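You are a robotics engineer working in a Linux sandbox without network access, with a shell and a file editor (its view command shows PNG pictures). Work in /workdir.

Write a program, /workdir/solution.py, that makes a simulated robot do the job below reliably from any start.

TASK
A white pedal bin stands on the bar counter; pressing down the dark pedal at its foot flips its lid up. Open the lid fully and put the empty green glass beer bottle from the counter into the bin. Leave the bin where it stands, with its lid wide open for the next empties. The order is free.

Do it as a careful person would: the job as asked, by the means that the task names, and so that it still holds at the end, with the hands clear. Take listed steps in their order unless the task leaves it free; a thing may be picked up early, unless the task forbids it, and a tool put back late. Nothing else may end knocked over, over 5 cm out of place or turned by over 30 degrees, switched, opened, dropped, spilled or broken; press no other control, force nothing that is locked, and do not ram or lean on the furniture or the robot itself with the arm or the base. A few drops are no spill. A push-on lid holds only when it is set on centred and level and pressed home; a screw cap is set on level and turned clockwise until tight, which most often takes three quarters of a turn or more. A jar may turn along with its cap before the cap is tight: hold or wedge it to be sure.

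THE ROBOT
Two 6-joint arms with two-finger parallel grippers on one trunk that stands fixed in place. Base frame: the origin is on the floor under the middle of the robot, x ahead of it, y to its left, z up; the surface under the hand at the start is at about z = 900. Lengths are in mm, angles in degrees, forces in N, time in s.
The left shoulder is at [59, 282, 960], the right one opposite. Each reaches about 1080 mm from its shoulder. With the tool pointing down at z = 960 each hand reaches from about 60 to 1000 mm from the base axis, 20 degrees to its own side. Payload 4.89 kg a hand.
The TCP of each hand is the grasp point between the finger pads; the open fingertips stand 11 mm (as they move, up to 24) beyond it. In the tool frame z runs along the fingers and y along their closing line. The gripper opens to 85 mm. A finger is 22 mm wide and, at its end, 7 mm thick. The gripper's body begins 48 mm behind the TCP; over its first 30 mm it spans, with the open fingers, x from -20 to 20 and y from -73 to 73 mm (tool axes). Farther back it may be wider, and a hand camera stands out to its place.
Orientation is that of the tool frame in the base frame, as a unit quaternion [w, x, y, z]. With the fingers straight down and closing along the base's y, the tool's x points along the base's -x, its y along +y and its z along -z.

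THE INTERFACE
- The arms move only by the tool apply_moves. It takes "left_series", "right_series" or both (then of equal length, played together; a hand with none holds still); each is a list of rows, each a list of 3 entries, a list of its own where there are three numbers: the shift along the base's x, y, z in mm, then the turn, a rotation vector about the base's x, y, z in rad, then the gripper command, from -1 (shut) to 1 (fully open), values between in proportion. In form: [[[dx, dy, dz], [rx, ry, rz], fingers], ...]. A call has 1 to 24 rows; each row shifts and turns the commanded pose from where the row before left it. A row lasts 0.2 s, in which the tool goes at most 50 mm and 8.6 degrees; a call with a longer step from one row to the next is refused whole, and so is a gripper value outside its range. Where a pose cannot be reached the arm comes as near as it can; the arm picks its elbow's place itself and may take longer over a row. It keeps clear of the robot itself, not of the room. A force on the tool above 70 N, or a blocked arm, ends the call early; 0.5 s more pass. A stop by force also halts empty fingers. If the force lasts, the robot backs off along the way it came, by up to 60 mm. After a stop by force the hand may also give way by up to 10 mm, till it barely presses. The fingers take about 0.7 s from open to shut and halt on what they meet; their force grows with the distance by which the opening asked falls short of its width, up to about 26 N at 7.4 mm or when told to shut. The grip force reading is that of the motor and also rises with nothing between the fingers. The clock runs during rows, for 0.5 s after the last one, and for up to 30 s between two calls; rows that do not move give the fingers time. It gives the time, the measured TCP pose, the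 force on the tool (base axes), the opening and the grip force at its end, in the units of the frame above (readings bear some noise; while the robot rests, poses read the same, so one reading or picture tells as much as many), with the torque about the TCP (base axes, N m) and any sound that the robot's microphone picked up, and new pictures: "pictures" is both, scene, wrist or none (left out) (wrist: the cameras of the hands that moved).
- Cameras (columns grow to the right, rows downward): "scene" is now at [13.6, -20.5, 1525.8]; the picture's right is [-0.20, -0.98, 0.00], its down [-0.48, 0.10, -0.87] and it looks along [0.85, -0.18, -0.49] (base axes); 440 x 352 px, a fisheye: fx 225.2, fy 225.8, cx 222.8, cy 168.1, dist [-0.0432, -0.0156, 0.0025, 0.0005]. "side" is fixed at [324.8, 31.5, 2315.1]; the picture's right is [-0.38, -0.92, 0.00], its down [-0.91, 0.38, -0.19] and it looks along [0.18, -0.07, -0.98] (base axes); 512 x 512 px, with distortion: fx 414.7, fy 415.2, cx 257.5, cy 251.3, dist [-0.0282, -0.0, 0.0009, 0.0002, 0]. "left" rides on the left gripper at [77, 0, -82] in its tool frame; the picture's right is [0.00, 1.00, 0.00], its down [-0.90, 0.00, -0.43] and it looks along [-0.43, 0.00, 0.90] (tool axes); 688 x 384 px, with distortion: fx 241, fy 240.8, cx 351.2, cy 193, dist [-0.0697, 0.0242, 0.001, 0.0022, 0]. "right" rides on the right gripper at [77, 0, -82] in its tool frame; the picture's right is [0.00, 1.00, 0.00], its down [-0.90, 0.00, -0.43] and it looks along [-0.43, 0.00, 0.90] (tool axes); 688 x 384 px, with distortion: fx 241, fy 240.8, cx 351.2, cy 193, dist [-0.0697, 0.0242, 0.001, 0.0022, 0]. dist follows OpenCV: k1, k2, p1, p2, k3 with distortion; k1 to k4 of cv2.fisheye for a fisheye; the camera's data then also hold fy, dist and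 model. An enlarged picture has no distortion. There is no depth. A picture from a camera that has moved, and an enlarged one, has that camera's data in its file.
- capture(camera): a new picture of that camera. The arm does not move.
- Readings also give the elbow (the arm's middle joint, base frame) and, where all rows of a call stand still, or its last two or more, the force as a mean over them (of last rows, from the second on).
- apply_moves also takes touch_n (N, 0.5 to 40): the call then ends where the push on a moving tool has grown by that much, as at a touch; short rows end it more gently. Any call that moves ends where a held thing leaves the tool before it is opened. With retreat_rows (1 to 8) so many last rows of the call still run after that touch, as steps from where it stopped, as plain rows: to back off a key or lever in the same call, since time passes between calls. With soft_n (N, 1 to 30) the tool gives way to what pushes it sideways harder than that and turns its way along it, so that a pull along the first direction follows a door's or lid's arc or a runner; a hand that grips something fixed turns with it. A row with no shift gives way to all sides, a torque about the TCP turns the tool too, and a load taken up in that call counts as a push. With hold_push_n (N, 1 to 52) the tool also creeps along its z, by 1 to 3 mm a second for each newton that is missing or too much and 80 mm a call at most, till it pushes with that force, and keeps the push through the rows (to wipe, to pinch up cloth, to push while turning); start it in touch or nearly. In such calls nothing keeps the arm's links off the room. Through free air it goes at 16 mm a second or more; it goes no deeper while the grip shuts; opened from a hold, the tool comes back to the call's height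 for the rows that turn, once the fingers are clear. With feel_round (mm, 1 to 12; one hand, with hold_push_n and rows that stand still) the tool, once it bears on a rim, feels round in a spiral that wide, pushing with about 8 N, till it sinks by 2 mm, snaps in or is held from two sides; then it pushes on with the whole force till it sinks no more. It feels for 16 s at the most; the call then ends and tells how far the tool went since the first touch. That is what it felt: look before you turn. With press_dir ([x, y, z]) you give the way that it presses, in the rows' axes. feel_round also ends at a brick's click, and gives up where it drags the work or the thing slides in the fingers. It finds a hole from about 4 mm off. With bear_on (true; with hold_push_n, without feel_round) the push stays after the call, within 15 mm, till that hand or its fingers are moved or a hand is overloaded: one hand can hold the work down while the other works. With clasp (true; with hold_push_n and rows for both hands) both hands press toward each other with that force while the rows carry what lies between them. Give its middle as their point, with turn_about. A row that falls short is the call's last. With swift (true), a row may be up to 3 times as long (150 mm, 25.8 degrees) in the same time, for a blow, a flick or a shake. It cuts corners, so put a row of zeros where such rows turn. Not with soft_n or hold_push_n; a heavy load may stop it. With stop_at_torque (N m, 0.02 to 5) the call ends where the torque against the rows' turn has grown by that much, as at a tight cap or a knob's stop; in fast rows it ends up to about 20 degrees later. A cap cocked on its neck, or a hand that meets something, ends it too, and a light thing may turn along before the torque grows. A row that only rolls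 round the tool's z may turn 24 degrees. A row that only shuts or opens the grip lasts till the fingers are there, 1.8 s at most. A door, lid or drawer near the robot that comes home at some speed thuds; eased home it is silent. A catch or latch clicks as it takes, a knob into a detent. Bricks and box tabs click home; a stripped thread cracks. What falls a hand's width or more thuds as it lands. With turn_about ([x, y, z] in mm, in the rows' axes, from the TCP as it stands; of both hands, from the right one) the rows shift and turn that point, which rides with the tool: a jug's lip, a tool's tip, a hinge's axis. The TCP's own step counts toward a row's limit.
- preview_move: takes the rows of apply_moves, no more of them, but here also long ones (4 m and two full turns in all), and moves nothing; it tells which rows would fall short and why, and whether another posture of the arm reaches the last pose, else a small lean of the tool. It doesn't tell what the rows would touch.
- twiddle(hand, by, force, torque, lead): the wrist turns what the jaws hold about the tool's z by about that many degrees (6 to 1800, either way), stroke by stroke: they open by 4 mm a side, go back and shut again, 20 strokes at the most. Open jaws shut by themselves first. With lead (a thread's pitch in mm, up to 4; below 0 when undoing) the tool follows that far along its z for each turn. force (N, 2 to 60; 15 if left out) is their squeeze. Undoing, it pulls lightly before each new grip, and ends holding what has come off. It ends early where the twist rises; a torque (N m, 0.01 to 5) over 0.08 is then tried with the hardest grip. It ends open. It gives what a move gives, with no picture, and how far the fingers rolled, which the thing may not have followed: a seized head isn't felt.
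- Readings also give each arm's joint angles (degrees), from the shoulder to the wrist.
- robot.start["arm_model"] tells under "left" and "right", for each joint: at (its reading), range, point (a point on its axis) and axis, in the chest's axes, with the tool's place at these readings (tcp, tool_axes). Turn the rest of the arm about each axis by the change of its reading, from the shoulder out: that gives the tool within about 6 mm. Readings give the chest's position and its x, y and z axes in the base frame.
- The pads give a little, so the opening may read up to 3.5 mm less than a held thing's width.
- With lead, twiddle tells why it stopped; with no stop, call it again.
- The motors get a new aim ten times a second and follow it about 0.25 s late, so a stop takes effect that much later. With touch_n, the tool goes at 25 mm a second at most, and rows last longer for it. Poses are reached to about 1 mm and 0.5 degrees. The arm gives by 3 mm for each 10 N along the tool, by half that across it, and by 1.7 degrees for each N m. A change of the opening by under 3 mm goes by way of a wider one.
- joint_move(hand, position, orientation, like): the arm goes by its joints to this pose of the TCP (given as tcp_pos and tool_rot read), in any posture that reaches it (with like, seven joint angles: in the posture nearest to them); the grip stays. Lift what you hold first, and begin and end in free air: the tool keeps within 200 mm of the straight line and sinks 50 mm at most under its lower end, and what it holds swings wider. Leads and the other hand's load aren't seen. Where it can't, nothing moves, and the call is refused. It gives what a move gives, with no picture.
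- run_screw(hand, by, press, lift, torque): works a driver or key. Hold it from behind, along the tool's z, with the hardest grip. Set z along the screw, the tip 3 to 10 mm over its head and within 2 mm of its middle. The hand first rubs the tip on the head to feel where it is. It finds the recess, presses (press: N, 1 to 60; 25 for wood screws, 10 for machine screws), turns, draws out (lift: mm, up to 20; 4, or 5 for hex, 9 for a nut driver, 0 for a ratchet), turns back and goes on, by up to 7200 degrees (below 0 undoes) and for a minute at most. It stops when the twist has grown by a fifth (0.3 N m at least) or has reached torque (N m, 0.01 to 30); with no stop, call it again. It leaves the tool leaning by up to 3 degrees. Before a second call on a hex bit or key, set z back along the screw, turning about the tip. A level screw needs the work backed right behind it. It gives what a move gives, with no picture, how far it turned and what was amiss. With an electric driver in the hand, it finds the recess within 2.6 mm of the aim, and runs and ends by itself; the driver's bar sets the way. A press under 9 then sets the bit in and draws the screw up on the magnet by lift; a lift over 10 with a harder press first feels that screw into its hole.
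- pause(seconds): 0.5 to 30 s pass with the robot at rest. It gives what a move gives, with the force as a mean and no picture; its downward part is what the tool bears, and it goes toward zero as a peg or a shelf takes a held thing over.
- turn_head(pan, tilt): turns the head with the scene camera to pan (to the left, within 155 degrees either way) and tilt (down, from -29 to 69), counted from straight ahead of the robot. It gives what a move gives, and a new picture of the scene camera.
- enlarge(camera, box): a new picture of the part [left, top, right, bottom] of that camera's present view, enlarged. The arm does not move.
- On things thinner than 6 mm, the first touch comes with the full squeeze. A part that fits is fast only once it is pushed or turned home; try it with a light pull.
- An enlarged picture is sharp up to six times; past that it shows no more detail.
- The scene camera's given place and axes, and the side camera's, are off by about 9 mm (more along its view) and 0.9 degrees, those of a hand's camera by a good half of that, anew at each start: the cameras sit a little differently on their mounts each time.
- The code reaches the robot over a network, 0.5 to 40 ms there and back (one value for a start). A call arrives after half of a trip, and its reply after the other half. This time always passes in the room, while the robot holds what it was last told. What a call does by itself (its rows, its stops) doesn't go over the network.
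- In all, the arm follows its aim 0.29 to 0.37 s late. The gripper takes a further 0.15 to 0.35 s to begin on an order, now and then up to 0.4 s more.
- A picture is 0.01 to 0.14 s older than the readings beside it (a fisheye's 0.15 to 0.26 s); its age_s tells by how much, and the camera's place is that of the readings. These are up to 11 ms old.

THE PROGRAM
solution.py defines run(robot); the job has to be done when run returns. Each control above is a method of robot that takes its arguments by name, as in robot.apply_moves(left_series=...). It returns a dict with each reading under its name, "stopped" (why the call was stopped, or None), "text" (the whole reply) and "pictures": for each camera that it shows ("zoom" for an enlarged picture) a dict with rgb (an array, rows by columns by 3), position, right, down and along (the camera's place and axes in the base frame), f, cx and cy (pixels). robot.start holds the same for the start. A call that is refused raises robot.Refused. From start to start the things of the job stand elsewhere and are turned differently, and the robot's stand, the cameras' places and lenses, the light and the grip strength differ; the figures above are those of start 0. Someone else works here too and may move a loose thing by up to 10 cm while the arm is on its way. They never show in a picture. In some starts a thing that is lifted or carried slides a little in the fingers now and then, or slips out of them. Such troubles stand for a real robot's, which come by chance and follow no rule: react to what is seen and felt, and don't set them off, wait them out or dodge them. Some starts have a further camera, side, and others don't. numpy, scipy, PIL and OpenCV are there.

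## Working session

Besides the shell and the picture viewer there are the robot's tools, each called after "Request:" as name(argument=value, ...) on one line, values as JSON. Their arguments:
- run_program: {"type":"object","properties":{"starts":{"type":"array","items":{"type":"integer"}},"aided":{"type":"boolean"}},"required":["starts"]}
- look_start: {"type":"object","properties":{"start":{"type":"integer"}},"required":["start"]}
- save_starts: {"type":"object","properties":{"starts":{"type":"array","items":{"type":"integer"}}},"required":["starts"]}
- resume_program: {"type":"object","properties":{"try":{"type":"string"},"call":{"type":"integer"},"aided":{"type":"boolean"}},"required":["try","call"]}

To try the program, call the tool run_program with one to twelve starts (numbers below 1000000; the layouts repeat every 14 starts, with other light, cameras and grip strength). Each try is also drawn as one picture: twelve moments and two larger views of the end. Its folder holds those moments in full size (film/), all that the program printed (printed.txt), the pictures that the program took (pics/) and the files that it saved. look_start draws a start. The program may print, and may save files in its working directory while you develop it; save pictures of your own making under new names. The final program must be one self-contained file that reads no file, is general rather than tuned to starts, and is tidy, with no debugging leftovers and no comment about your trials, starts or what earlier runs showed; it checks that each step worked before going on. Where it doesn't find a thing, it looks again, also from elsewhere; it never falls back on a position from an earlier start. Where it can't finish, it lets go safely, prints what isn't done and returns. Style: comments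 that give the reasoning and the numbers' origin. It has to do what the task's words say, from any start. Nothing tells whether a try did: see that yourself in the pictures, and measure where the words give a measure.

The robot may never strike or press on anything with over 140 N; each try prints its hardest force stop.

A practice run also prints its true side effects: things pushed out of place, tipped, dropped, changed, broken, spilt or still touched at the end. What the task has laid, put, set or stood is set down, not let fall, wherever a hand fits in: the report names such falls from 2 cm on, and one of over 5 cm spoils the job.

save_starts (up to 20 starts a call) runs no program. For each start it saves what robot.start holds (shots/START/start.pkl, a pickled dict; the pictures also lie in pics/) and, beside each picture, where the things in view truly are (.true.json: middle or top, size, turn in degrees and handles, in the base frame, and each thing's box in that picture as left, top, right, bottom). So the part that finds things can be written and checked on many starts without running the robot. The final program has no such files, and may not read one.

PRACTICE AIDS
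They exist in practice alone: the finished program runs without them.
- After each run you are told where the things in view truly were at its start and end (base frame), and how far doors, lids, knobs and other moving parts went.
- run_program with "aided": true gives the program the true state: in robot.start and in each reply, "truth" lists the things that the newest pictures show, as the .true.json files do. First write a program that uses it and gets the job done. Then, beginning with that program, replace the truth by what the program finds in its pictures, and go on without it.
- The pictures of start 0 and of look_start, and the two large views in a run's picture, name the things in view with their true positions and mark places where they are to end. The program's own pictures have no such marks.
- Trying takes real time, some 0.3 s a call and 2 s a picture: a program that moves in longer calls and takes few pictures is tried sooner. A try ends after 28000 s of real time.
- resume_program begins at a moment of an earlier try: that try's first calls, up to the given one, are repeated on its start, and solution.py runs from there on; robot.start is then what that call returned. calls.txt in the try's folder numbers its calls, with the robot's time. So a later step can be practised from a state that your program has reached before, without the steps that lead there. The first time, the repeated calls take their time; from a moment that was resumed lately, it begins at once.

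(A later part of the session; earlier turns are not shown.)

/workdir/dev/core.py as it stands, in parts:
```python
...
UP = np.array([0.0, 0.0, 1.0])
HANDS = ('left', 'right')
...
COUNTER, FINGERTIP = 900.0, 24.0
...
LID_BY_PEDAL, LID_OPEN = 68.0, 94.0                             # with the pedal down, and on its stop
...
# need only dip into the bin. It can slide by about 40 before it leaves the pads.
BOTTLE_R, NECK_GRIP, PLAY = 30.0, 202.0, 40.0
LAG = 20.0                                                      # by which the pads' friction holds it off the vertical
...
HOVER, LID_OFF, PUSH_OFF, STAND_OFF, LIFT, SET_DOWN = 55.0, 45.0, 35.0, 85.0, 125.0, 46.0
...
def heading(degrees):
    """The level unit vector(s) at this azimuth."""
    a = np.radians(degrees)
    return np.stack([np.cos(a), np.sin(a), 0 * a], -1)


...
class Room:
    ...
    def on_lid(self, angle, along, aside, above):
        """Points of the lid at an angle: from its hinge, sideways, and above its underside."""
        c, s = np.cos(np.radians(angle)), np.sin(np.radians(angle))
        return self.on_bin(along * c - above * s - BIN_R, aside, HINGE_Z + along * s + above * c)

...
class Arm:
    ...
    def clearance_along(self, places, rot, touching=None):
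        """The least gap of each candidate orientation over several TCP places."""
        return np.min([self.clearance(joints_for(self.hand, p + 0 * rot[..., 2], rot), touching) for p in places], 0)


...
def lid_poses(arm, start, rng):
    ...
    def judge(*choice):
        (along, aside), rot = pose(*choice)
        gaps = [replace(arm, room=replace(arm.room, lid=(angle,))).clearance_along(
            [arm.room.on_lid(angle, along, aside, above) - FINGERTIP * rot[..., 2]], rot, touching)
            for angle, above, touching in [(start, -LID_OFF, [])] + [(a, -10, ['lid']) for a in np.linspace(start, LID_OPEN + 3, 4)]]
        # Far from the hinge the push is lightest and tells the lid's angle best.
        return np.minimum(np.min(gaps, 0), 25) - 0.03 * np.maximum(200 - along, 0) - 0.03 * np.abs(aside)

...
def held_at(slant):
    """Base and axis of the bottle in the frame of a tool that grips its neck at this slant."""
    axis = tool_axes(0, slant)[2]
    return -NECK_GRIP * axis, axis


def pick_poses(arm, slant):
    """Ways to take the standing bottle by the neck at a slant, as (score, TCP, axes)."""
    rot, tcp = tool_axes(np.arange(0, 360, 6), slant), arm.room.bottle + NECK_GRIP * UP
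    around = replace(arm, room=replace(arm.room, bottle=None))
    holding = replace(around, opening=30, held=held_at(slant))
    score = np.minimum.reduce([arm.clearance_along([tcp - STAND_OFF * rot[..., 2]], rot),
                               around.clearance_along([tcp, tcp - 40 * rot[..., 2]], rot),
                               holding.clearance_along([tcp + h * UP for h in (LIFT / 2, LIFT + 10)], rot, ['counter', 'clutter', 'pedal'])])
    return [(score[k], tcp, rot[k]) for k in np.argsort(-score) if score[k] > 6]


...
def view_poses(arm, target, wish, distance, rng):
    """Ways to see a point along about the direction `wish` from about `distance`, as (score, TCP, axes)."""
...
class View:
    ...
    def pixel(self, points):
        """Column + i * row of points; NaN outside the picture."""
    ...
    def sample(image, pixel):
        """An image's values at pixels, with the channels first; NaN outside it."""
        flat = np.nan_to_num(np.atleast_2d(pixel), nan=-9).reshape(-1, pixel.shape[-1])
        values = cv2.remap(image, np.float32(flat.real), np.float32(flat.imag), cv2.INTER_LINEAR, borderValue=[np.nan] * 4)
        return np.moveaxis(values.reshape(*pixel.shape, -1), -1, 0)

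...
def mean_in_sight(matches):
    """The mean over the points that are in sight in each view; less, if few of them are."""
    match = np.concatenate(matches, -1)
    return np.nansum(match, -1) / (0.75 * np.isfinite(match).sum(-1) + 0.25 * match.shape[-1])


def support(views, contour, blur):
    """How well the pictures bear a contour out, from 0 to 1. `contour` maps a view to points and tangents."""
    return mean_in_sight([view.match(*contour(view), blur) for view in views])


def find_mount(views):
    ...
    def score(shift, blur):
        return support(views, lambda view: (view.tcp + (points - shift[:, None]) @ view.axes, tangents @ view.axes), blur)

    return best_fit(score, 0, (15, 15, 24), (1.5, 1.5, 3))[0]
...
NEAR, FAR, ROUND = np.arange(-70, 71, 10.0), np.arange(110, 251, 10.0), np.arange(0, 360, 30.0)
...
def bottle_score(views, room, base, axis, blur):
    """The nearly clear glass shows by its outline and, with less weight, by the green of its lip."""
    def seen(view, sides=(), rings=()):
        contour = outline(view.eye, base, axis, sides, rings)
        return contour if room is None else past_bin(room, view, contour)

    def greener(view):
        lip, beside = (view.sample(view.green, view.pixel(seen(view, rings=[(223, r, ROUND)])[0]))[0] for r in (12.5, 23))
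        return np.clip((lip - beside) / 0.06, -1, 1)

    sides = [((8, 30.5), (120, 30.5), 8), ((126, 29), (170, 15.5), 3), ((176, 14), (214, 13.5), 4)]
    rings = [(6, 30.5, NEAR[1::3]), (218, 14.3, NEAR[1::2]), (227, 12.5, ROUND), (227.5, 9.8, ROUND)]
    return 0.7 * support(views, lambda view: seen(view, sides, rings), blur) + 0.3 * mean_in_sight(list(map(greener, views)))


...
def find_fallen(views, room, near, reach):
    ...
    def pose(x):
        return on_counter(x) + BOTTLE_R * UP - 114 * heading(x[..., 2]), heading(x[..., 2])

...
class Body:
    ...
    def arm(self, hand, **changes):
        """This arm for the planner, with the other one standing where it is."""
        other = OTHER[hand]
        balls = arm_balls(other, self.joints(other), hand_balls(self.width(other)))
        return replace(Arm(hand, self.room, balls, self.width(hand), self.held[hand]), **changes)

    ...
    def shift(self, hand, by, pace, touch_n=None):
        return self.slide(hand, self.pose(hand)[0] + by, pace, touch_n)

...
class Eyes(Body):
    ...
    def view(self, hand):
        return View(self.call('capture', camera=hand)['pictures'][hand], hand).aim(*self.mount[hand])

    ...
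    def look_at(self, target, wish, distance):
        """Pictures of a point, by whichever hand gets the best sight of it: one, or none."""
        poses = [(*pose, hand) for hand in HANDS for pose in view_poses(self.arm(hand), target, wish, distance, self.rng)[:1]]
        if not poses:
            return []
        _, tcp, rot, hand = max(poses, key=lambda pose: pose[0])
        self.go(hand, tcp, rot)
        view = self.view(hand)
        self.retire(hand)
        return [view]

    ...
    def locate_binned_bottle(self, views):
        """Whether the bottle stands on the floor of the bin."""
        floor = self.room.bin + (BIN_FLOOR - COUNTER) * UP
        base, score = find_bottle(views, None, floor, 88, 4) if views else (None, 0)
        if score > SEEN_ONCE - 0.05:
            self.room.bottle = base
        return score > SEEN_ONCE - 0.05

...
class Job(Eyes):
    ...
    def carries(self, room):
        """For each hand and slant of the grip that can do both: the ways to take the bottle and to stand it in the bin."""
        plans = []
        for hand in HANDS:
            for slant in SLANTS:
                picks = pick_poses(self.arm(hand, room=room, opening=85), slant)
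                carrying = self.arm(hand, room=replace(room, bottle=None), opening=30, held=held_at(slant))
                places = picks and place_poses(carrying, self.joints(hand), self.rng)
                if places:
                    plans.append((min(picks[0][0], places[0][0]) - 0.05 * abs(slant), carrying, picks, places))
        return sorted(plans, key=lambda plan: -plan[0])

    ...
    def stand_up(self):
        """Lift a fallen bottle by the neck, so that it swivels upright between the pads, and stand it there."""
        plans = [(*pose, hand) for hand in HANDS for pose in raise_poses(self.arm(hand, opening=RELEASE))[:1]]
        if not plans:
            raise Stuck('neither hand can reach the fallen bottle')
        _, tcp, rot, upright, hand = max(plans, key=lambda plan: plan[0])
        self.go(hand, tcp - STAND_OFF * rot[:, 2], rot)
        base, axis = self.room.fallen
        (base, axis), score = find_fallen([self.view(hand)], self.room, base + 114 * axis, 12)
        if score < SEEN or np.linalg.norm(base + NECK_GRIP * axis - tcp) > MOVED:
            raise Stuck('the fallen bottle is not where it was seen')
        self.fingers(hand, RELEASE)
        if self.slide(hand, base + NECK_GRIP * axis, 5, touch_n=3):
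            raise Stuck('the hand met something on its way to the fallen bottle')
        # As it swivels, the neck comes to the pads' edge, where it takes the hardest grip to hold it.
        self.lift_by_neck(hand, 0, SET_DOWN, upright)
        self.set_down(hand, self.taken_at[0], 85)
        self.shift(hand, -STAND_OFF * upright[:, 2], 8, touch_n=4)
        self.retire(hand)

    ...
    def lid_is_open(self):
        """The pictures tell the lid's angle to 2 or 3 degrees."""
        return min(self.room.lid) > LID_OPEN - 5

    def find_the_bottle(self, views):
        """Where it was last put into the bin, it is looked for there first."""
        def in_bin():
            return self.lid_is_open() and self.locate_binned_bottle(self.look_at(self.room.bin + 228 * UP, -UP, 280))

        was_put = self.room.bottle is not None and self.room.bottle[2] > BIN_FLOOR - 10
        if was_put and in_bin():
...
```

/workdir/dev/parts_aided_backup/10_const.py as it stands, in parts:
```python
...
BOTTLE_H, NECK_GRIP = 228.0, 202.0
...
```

```bash
cd /workdir/dev; cp -r parts parts_v3
python3 - <<'EOF'
import re
def sub(f, a, b, n=1):
    s=open('parts/'+f).read()
    assert s.count(a)>=1, (f,a)
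    if n==1: assert s.count(a)==1,(f,a)
    open('parts/'+f,'w').write(s.replace(a,b))

sub('40_plan.py', """        gaps = [replace(arm, room=replace(arm.room, lid=(angle,))).clearance_along(
            [arm.room.on_lid(angle, along, aside, above) - FINGERTIP * rot[..., 2]], rot, touching)
            for angle, above, touching in [(start, -LID_OFF, [])] + [(a, -10, ['lid']) for a in np.linspace(start, LID_OPEN + 3, 4)]]
""", """        stages = [(start, -LID_OFF, [])] + [(angle, -10, ['lid']) for angle in np.linspace(start, LID_OPEN + 3, 4)]
        gaps = [replace(arm, room=replace(arm.room, lid=(angle,))).clearance_along(
            [arm.room.on_lid(angle, along, aside, above) - FINGERTIP * rot[..., 2]], rot, touching)
            for angle, above, touching in stages]
""")
sub('40_plan.py', """    holding = replace(around, opening=30, held=held_at(slant))
""", """    holding, lifted = replace(around, opening=30, held=held_at(slant)), [tcp + h * UP for h in (LIFT / 2, LIFT + 10)]
""")
sub('40_plan.py', """holding.clearance_along([tcp + h * UP for h in (LIFT / 2, LIFT + 10)], rot, ['counter', 'clutter', 'pedal'])])""",
 """holding.clearance_along(lifted, rot, ['counter', 'clutter', 'pedal'])])""")
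sub('50_view.py', """        values = cv2.remap(image, np.float32(flat.real), np.float32(flat.imag), cv2.INTER_LINEAR, borderValue=[np.nan] * 4)
""", """        columns, rows = np.float32(flat.real), np.float32(flat.imag)
        values = cv2.remap(image, columns, rows, cv2.INTER_LINEAR, borderValue=[np.nan] * 4)
""")
sub('50_view.py', """        return support(views, lambda view: (view.tcp + (points - shift[:, None]) @ view.axes, tangents @ view.axes), blur)
""", """        shifted = points - shift[:, None]
        return support(views, lambda view: (view.tcp + shifted @ view.axes, tangents @ view.axes), blur)
""")
sub('55_find.py', """        lip, beside = (view.sample(view.green, view.pixel(seen(view, rings=[(223, r, ROUND)])[0]))[0] for r in (12.5, 23))
""", """        circles = (seen(view, rings=[(223, radius, ROUND)])[0] for radius in (12.5, 23))
        lip, beside = (view.sample(view.green, view.pixel(circle))[0] for circle in circles)
""")
sub('55_find.py', """    return 0.7 * support(views, lambda view: seen(view, sides, rings), blur) + 0.3 * mean_in_sight(list(map(greener, views)))
""", """    edges = support(views, lambda view: seen(view, sides, rings), blur)
    return 0.7 * edges + 0.3 * mean_in_sight([greener(view) for view in views])
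""")
sub('65_eyes.py', """        poses = [(*pose, hand) for hand in HANDS for pose in view_poses(self.arm(hand), target, wish, distance, self.rng)[:1]]
""", """        poses = [(*pose, hand) for hand in HANDS
                 for pose in view_poses(self.arm(hand), target, wish, distance, self.rng)[:1]]
""")
sub('70_job.py', '''"""For each hand and slant of the grip that can do both: the ways to take the bottle and to stand it in the bin."""''',
 '''"""For each hand and slant of grip that can do both: the ways to take the bottle and to stand it in the bin."""''')
sub('10_const.py', "BOTTLE_R, NECK_GRIP, PLAY = 30.0, 202.0, 40.0", "BOTTLE_H, BOTTLE_R, NECK_GRIP, PLAY = 228.0, 30.0, 202.0, 40.0")
sub('55_find.py', "- 114 * heading(", "- BOTTLE_H / 2 * heading(")
sub('70_job.py', "base + 114 * axis", "base + BOTTLE_H / 2 * axis")
sub('70_job.py', """        def in_bin():
            return self.lid_is_open() and self.locate_binned_bottle(self.look_at(self.room.bin + 228 * UP, -UP, 280))
""", """        def in_bin():
            neck = self.room.bin + BOTTLE_H * UP
            return self.lid_is_open() and self.locate_binned_bottle(self.look_at(neck, -UP, 280))
""")
EOF
./build.sh; awk 'length>120{print FILENAME":"FNR": "$0}' parts/*; python3 -m pyflakes ../solution.py 2>&1 | head; time python3 t_mock.py 6 2>&1 | tail -15; md5sum ../solution.py; cmp core.py ../solution.py
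```

```text
python3.13: No module named pyflakes
layout 6
  open left az-40 t33 clear [25.]
    route left len 592 clear 32 strain 0.81 2.2s
  place left 27 az-47 t12 [ -1.  -6. 226.]
    route left len 560 clear 23 strain 0.87 1.0s
  left (0, 0)
  42s
6cdc3c90a0335c90ffafd5491093fc6f  ../solution.py
real	0m42.771s
user	0m43.420s
sys	0m2.515s
```

Request:
run_program(starts=[44,45,46,48,50,55,56])

```text
start 44: the program ran to its end; ended at 319 s after 115 calls; force stops 0; side effects: none; picture: runs/046_start44/film.png
truly, at the start (base frame, mm): pedal bin lid middle [750.0, -100.0, 1263.0], turned to -0.0 degrees (shut 0.0, open 94.0); empty beer bottle middle [431.0, -414.0, 1014.0], turned -37.0 degrees; pedal bin middle [751.0, -100.0, 1072.0], turned -90.0 degrees; paper cup middle [572.0, 352.0, 933.0], turned -90.0 degrees; yellow token tin lid middle [467.0, 479.0, 969.0], turned to -0.0 degrees (shut 0.0, open 95.0); olive money case lid middle [628.0, 471.0, 979.0], turned to -0.0 degrees (shut 0.0, open 95.0); order pad middle [442.0, 227.0, 904.0], turned -110.0 degrees; cream bowl middle [668.0, 276.0, 928.0], turned -90.0 degrees; marker pen middle [578.0, 166.0, 909.0], turned 5.0 degrees; pedal middle [601.0, -100.0, 939.0], turned to -0.0 degrees (shut 0.0, open 6.0); bar lamp switch middle [640.0, -421.0, 919.0], turned to 10.0 degrees (shut -10.0, open 10.0); paper napkins middle [688.0, 100.0, 966.0], turned -70.0 degrees; yellow token tin middle [468.0, 479.0, 930.0], turned -86.0 degrees; olive money case middle [629.0, 471.0, 935.0], turned -86.0 degrees; sticky notes middle [534.0, 64.0, 905.0], turned -80.0 degrees; napkin holder middle [688.0, 100.0, 947.0], turned -70.0 degrees
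truly, at the end (base frame, mm): pedal bin lid middle [899.0, -100.0, 1374.0], turned to 94.0 degrees (shut 0.0, open 94.0); empty beer bottle middle [732.0, -96.0, 1038.0], turned -179.0 degrees; pedal bin middle [751.0, -100.0, 1072.0], turned -90.0 degrees
truly, parts that move: pedal bin lid turns from 0 (shut) to 94 (open) degrees: -0 at the start, -0 to 94 on the way, 94 at the end; yellow token tin lid turns from 0 (shut) to 95 (open) degrees: -0 at the start, -0 to -0 on the way, -0 at the end; olive money case lid turns from 0 (shut) to 95 (open) degrees: -0 at the start, -0 to -0 on the way, -0 at the end; pedal turns from 0 (shut) to 6 (open) degrees: -0 at the start, -0 to 6.5 on the way, -0 at the end; bar lamp switch turns from -10 (shut) to 10 (open) degrees: 10 at the start, 10 to 10 on the way, 10 at the end
The bottle is in the bin, and the lid is open.

start 45: the program ran to its end; ended at 553 s after 209 calls; force stops 0; side effects: none; picture: runs/046_start45/film.png
truly, at the start (base frame, mm): pedal bin lid middle [582.0, -82.0, 1263.0], turned to -0.0 degrees (shut 0.0, open 94.0); empty beer bottle middle [388.0, 43.0, 1014.0], turned -100.0 degrees; pedal bin middle [583.0, -82.0, 1072.0], turned -97.0 degrees; paper cup middle [557.0, 402.0, 933.0], turned -90.0 degrees; marker pen middle [564.0, 216.0, 909.0], turned 5.0 degrees; paper napkins middle [673.0, 150.0, 966.0], turned -70.0 degrees; order pad middle [427.0, 277.0, 904.0], turned -110.0 degrees; cream bowl middle [654.0, 326.0, 928.0], turned -90.0 degrees; bar lamp switch middle [640.0, -371.0, 919.0], turned to 10.0 degrees (shut -10.0, open 10.0); olive money case lid middle [613.0, 521.0, 979.0], turned to -0.0 degrees (shut 0.0, open 95.0); yellow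 token tin lid middle [452.0, 529.0, 969.0], turned to -0.0 degrees (shut 0.0, open 95.0); sticky notes middle [519.0, 114.0, 905.0], turned -80.0 degrees; pedal middle [434.0, -65.0, 939.0], turned to -0.0 degrees (shut 0.0, open 6.0); napkin holder middle [673.0, 150.0, 947.0], turned -70.0 degrees; yellow token tin middle [453.0, 529.0, 930.0], turned -86.0 degrees; olive money case middle [614.0, 521.0, 935.0], turned -86.0 degrees
truly, at the end (base frame, mm): pedal bin lid middle [730.0, -98.0, 1374.0], turned to 94.0 degrees (shut 0.0, open 94.0); empty beer bottle middle [582.0, -99.0, 1038.0], turned -177.0 degrees; pedal bin middle [583.0, -82.0, 1072.0], turned -96.0 degrees
truly, parts that move: pedal bin lid turns from 0 (shut) to 94 (open) degrees: -0 at the start, -0 to 94 on the way, 94 at the end; bar lamp switch turns from -10 (shut) to 10 (open) degrees: 10 at the start, 10 to 10 on the way, 10 at the end; olive money case lid turns from 0 (shut) to 95 (open) degrees: -0 at the start, -0 to -0 on the way, -0 at the end; yellow token tin lid turns from 0 (shut) to 95 (open) degrees: -0 at the start, -0 to -0 on the way, -0 at the end; pedal turns from 0 (shut) to 6 (open) degrees: -0 at the start, -0 to 6.5 on the way, -0 at the end
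The bottle is in the bin, and the lid is open.

start 46: the program ran to its end; ended at 334 s after 116 calls; force stops 0; side effects: none; picture: runs/046_start46/film.png
truly, at the start (base frame, mm): pedal bin lid middle [744.0, -100.0, 1263.0], turned to -0.0 degrees (shut 0.0, open 94.0); empty beer bottle middle [540.0, -154.0, 1014.0], turned -82.0 degrees; pedal bin middle [745.0, -100.0, 1072.0], turned -90.0 degrees; paper cup middle [565.0, 352.0, 933.0], turned -90.0 degrees; yellow token tin lid middle [460.0, 479.0, 969.0], turned to -0.0 degrees (shut 0.0, open 95.0); olive money case lid middle [621.0, 471.0, 979.0], turned to -0.0 degrees (shut 0.0, open 95.0); order pad middle [436.0, 227.0, 904.0], turned -110.0 degrees; cream bowl middle [662.0, 276.0, 928.0], turned -90.0 degrees; marker pen middle [572.0, 166.0, 909.0], turned 5.0 degrees; pedal middle [595.0, -100.0, 939.0], turned to -0.0 degrees (shut 0.0, open 6.0); paper napkins middle [681.0, 100.0, 966.0], turned -70.0 degrees; bar lamp switch middle [640.0, -421.0, 919.0], turned to 10.0 degrees (shut -10.0, open 10.0); yellow token tin middle [461.0, 479.0, 930.0], turned -86.0 degrees; olive money case middle [622.0, 471.0, 935.0], turned -86.0 degrees; sticky notes middle [528.0, 64.0, 905.0], turned -80.0 degrees; napkin holder middle [681.0, 100.0, 947.0], turned -70.0 degrees
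truly, at the end (base frame, mm): pedal bin lid middle [893.0, -100.0, 1374.0], turned to 94.0 degrees (shut 0.0, open 94.0); empty beer bottle middle [750.0, -149.0, 1038.0], turned -132.0 degrees; pedal bin middle [745.0, -100.0, 1072.0], turned -90.0 degrees
truly, parts that move: pedal bin lid turns from 0 (shut) to 94 (open) degrees: -0 at the start, -0 to 94 on the way, 94 at the end; yellow token tin lid turns from 0 (shut) to 95 (open) degrees: -0 at the start, -0 to -0 on the way, -0 at the end; olive money case lid turns from 0 (shut) to 95 (open) degrees: -0 at the start, -0 to -0 on the way, -0 at the end; pedal turns from 0 (shut) to 6 (open) degrees: -0 at the start, -0 to 6.5 on the way, -0 at the end; bar lamp switch turns from -10 (shut) to 10 (open) degrees: 10 at the start, 10 to 10 on the way, 10 at the end
The bottle is in the bin, and the lid is open.

start 48: the program ran to its end; ended at 335 s after 122 calls; force stops 0; side effects: none; picture: runs/046_start48/film.png
truly, at the start (base frame, mm): pedal bin lid middle [712.0, -50.0, 1263.0], turned to -0.0 degrees (shut 0.0, open 94.0); empty beer bottle middle [481.0, -114.0, 1014.0], turned 69.0 degrees; pedal bin middle [713.0, -50.0, 1072.0], turned -90.0 degrees; paper cup middle [534.0, 402.0, 933.0], turned -90.0 degrees; paper napkins middle [650.0, 150.0, 966.0], turned -70.0 degrees; marker pen middle [541.0, 216.0, 909.0], turned 5.0 degrees; cream bowl middle [631.0, 326.0, 928.0], turned -90.0 degrees; order pad middle [404.0, 277.0, 904.0], turned -110.0 degrees; bar lamp switch middle [640.0, -371.0, 919.0], turned to 10.0 degrees (shut -10.0, open 10.0); olive money case lid middle [590.0, 521.0, 979.0], turned to -0.0 degrees (shut 0.0, open 95.0); sticky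 notes middle [496.0, 114.0, 905.0], turned -80.0 degrees; napkin holder middle [650.0, 150.0, 947.0], turned -70.0 degrees; yellow token tin lid middle [429.0, 529.0, 969.0], turned to -0.0 degrees (shut 0.0, open 95.0); pedal middle [563.0, -50.0, 939.0], turned to -0.0 degrees (shut 0.0, open 6.0); olive money case middle [591.0, 521.0, 935.0], turned -86.0 degrees; yellow token tin middle [430.0, 529.0, 930.0], turned -86.0 degrees
truly, at the end (base frame, mm): pedal bin lid middle [861.0, -50.0, 1374.0], turned to 94.0 degrees (shut 0.0, open 94.0); empty beer bottle middle [716.0, -59.0, 1038.0], turned 109.0 degrees; pedal bin middle [713.0, -50.0, 1072.0], turned -90.0 degrees
truly, parts that move: pedal bin lid turns from 0 (shut) to 94 (open) degrees: -0 at the start, -0 to 94 on the way, 94 at the end; bar lamp switch turns from -10 (shut) to 10 (open) degrees: 10 at the start, 10 to 10 on the way, 10 at the end; olive money case lid turns from 0 (shut) to 95 (open) degrees: -0 at the start, -0 to -0 on the way, -0 at the end; yellow token tin lid turns from 0 (shut) to 95 (open) degrees: -0 at the start, -0 to -0 on the way, -0 at the end; pedal turns from 0 (shut) to 6 (open) degrees: -0 at the start, -0 to 6.5 on the way, -0 at the end
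The bottle is in the bin, and the lid is open.

start 50: the program ran to its end; ended at 397 s after 139 calls; force stops 0; side effects: none; picture: runs/046_start50/film.png
truly, at the start (base frame, mm): pedal bin lid middle [771.0, -85.0, 1263.0], turned to -0.0 degrees (shut 0.0, open 94.0); empty beer bottle middle [555.0, -104.0, 1014.0], turned 104.0 degrees; pedal bin middle [772.0, -85.0, 1072.0], turned -96.0 degrees; order pad middle [479.0, 277.0, 904.0], turned -110.0 degrees; paper cup middle [609.0, 402.0, 933.0], turned -90.0 degrees; marker pen middle [616.0, 216.0, 909.0], turned 5.0 degrees; yellow token tin lid middle [504.0, 529.0, 969.0], turned to -0.0 degrees (shut 0.0, open 95.0); paper napkins middle [725.0, 150.0, 966.0], turned -70.0 degrees; cream bowl middle [706.0, 326.0, 928.0], turned -90.0 degrees; bar lamp switch middle [690.0, -371.0, 919.0], turned to 10.0 degrees (shut -10.0, open 10.0); sticky notes middle [571.0, 114.0, 905.0], turned -80.0 degrees; pedal middle [623.0, -69.0, 939.0], turned to -0.0 degrees (shut 0.0, open 6.0); olive money case lid middle [665.0, 521.0, 979.0], turned to -0.0 degrees (shut 0.0, open 95.0); yellow token tin middle [505.0, 529.0, 930.0], turned -86.0 degrees; napkin holder middle [725.0, 150.0, 947.0], turned -70.0 degrees; olive money case middle [666.0, 521.0, 935.0], turned -86.0 degrees
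truly, at the end (base frame, mm): pedal bin lid middle [919.0, -100.0, 1374.0], turned to 94.0 degrees (shut 0.0, open 94.0); empty beer bottle middle [758.0, -106.0, 1038.0], turned 108.0 degrees; pedal bin middle [772.0, -85.0, 1072.0], turned -96.0 degrees
truly, parts that move: pedal bin lid turns from 0 (shut) to 94 (open) degrees: -0 at the start, -0 to 94 on the way, 94 at the end; yellow token tin lid turns from 0 (shut) to 95 (open) degrees: -0 at the start, -0 to -0 on the way, -0 at the end; bar lamp switch turns from -10 (shut) to 10 (open) degrees: 10 at the start, 10 to 10 on the way, 10 at the end; pedal turns from 0 (shut) to 6 (open) degrees: -0 at the start, -0 to 6.5 on the way, -0 at the end; olive money case lid turns from 0 (shut) to 95 (open) degrees: -0 at the start, -0 to -0 on the way, -0 at the end
Setback: the bottle has slipped out of the fingers.
The bottle is in the bin, and the lid is open.

start 55: the program ran to its end; ended at 338 s after 125 calls; force stops 0; side effects: none; picture: runs/046_start55/film.png
truly, at the start (base frame, mm): pedal bin lid middle [756.0, -50.0, 1263.0], turned to -0.0 degrees (shut 0.0, open 94.0); empty beer bottle middle [479.0, -365.0, 1014.0], turned 117.0 degrees; pedal bin middle [757.0, -50.0, 1072.0], turned -90.0 degrees; paper cup middle [577.0, 402.0, 933.0], turned -90.0 degrees; order pad middle [447.0, 277.0, 904.0], turned -110.0 degrees; marker pen middle [584.0, 216.0, 909.0], turned 5.0 degrees; paper napkins middle [693.0, 150.0, 966.0], turned -70.0 degrees; cream bowl middle [674.0, 326.0, 928.0], turned -90.0 degrees; yellow token tin lid middle [472.0, 529.0, 969.0], turned to -0.0 degrees (shut 0.0, open 95.0); sticky notes middle [540.0, 114.0, 905.0], turned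 -80.0 degrees; olive money case lid middle [633.0, 521.0, 979.0], turned to -0.0 degrees (shut 0.0, open 95.0); bar lamp switch middle [690.0, -371.0, 919.0], turned to 10.0 degrees (shut -10.0, open 10.0); pedal middle [607.0, -50.0, 939.0], turned to -0.0 degrees (shut 0.0, open 6.0); napkin holder middle [693.0, 150.0, 947.0], turned -70.0 degrees; yellow token tin middle [473.0, 529.0, 930.0], turned -86.0 degrees; olive money case middle [634.0, 521.0, 935.0], turned -86.0 degrees
truly, at the end (base frame, mm): pedal bin lid middle [905.0, -50.0, 1374.0], turned to 94.0 degrees (shut 0.0, open 94.0); empty beer bottle middle [746.0, -103.0, 1038.0], turned 106.0 degrees; pedal bin middle [757.0, -50.0, 1072.0], turned -90.0 degrees
truly, parts that move: pedal bin lid turns from 0 (shut) to 94 (open) degrees: -0 at the start, -0 to 94 on the way, 94 at the end; yellow token tin lid turns from 0 (shut) to 95 (open) degrees: -0 at the start, -0 to -0 on the way, -0 at the end; olive money case lid turns from 0 (shut) to 95 (open) degrees: -0 at the start, -0 to -0 on the way, -0 at the end; bar lamp switch turns from -10 (shut) to 10 (open) degrees: 10 at the start, 10 to 10 on the way, 10 at the end; pedal turns from 0 (shut) to 6 (open) degrees: -0 at the start, -0 to 6.5 on the way, -0 at the end
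The bottle is in the bin, and the lid is open.

start 56: the program ran to its end; ended at 353 s after 130 calls; force stops 0; side effects: none; picture: runs/046_start56/film.png
truly, at the start (base frame, mm): pedal bin lid middle [729.0, -83.0, 1263.0], turned to -0.0 degrees (shut 0.0, open 94.0); empty beer bottle middle [267.0, 10.0, 1014.0], turned -16.0 degrees; pedal bin middle [728.0, -83.0, 1072.0], turned 96.0 degrees; paper cup middle [543.0, 402.0, 933.0], turned -90.0 degrees; paper napkins middle [659.0, 150.0, 966.0], turned -70.0 degrees; marker pen middle [550.0, 216.0, 909.0], turned 5.0 degrees; cream bowl middle [640.0, 326.0, 928.0], turned -90.0 degrees; order pad middle [413.0, 277.0, 904.0], turned -110.0 degrees; bar lamp switch middle [640.0, -371.0, 919.0], turned to 10.0 degrees (shut -10.0, open 10.0); olive money case lid middle [599.0, 521.0, 979.0], turned to -0.0 degrees (shut 0.0, open 95.0); sticky notes middle [505.0, 114.0, 905.0], turned -80.0 degrees; yellow token tin lid middle [438.0, 529.0, 969.0], turned to -0.0 degrees (shut 0.0, open 95.0); napkin holder middle [659.0, 150.0, 947.0], turned -70.0 degrees; olive money case middle [600.0, 521.0, 935.0], turned -86.0 degrees; yellow token tin middle [439.0, 529.0, 930.0], turned -86.0 degrees
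truly, at the end (base frame, mm): pedal bin lid middle [581.0, -98.0, 1374.0], turned to 94.0 degrees (shut 0.0, open 94.0); empty beer bottle middle [731.0, -134.0, 1038.0], turned 148.0 degrees; pedal bin middle [728.0, -83.0, 1072.0], turned 96.0 degrees
truly, parts that move: pedal bin lid turns from 0 (shut) to 94 (open) degrees: -0 at the start, -0 to 94 on the way, 94 at the end; bar lamp switch turns from -10 (shut) to 10 (open) degrees: 10 at the start, 10 to 10 on the way, 10 at the end; olive money case lid turns from 0 (shut) to 95 (open) degrees: -0 at the start, -0 to -0 on the way, -0 at the end; yellow token tin lid turns from 0 (shut) to 95 (open) degrees: -0 at the start, -0 to -0 on the way, -0 at the end; pedal turns from 0 (shut) to 6 (open) degrees: -0 at the start, -0 to 6.5 on the way, -0 at the end
The bottle is in the bin, and the lid is open.
```

View /workdir/runs/046_start50/film.png

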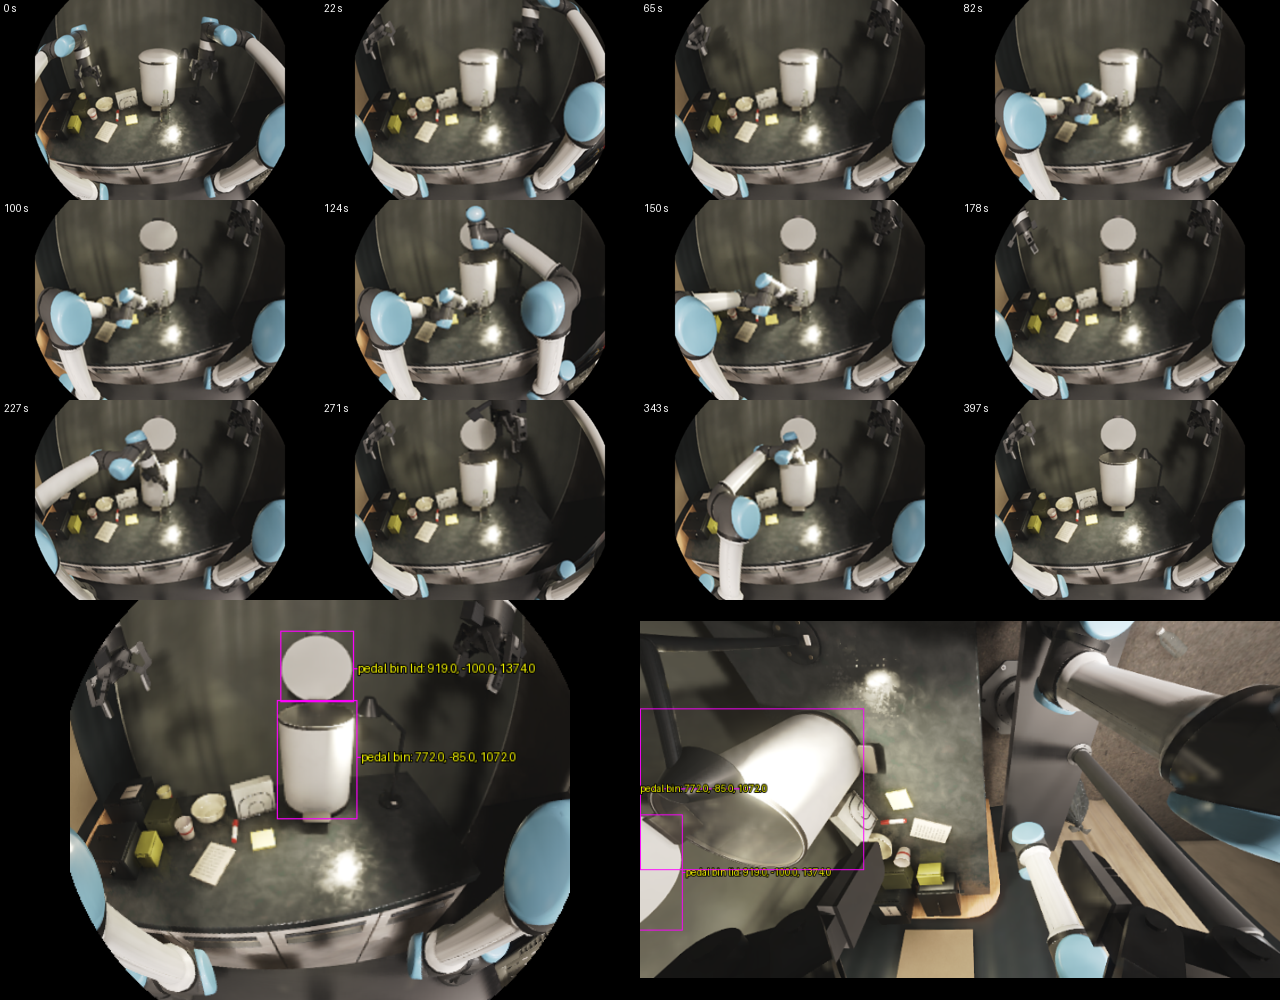

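```bash
cd /workdir/runs/046_start50; ls; sed -n 68,125p calls.txt | cut -c1-220
```

```text
calls.txt
film
film.png
pics
printed.txt
solution.py
68 193.6 s apply_moves
69 197.8 s apply_moves
70 197.9 s capture
71 200.4 s apply_moves
72 200.4 s capture
73 227.1 s apply_moves
74 227.1 s capture
75 231.6 s apply_moves
76 231.6 s capture
77 234.4 s apply_moves
78 237.4 s apply_moves
79 240.3 s apply_moves
80 244.4 s apply_moves
81 247.3 s apply_moves
82 251.0 s apply_moves
83 254.7 s apply_moves
84 254.7 s capture
85 256.9 s apply_moves
86 256.9 s capture
87 260.4 s apply_moves
88 263.9 s apply_moves
89 263.9 s capture
90 267.7 s apply_moves
91 271.4 s apply_moves
92 271.4 s capture
93 275.7 s apply_moves
94 280.0 s apply_moves
95 280.1 s capture
96 282.4 s apply_moves
97 282.4 s capture
98 307.9 s apply_moves
99 307.9 s capture
100 312.4 s apply_moves
101 312.4 s capture
102 315.7 s apply_moves
103 320.0 s apply_moves
104 325.6 s apply_moves
105 325.6 s capture
106 325.7 s capture
107 328.9 s apply_moves
108 328.9 s capture
109 328.9 s capture
110 331.5 s apply_moves
111 334.5 s apply_moves
112 336.0 s pause
113 339.9 s apply_moves
114 341.6 s apply_moves
115 343.1 s pause
116 344.6 s apply_moves
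117 346.1 s pause
118 348.6 s apply_moves
119 351.1 s apply_moves
120 351.1 s capture
121 354.7 s apply_moves
122 359.1 s apply_moves
123 361.6 s apply_moves
124 365.5 s apply_moves
125 369.4 s apply_moves
```

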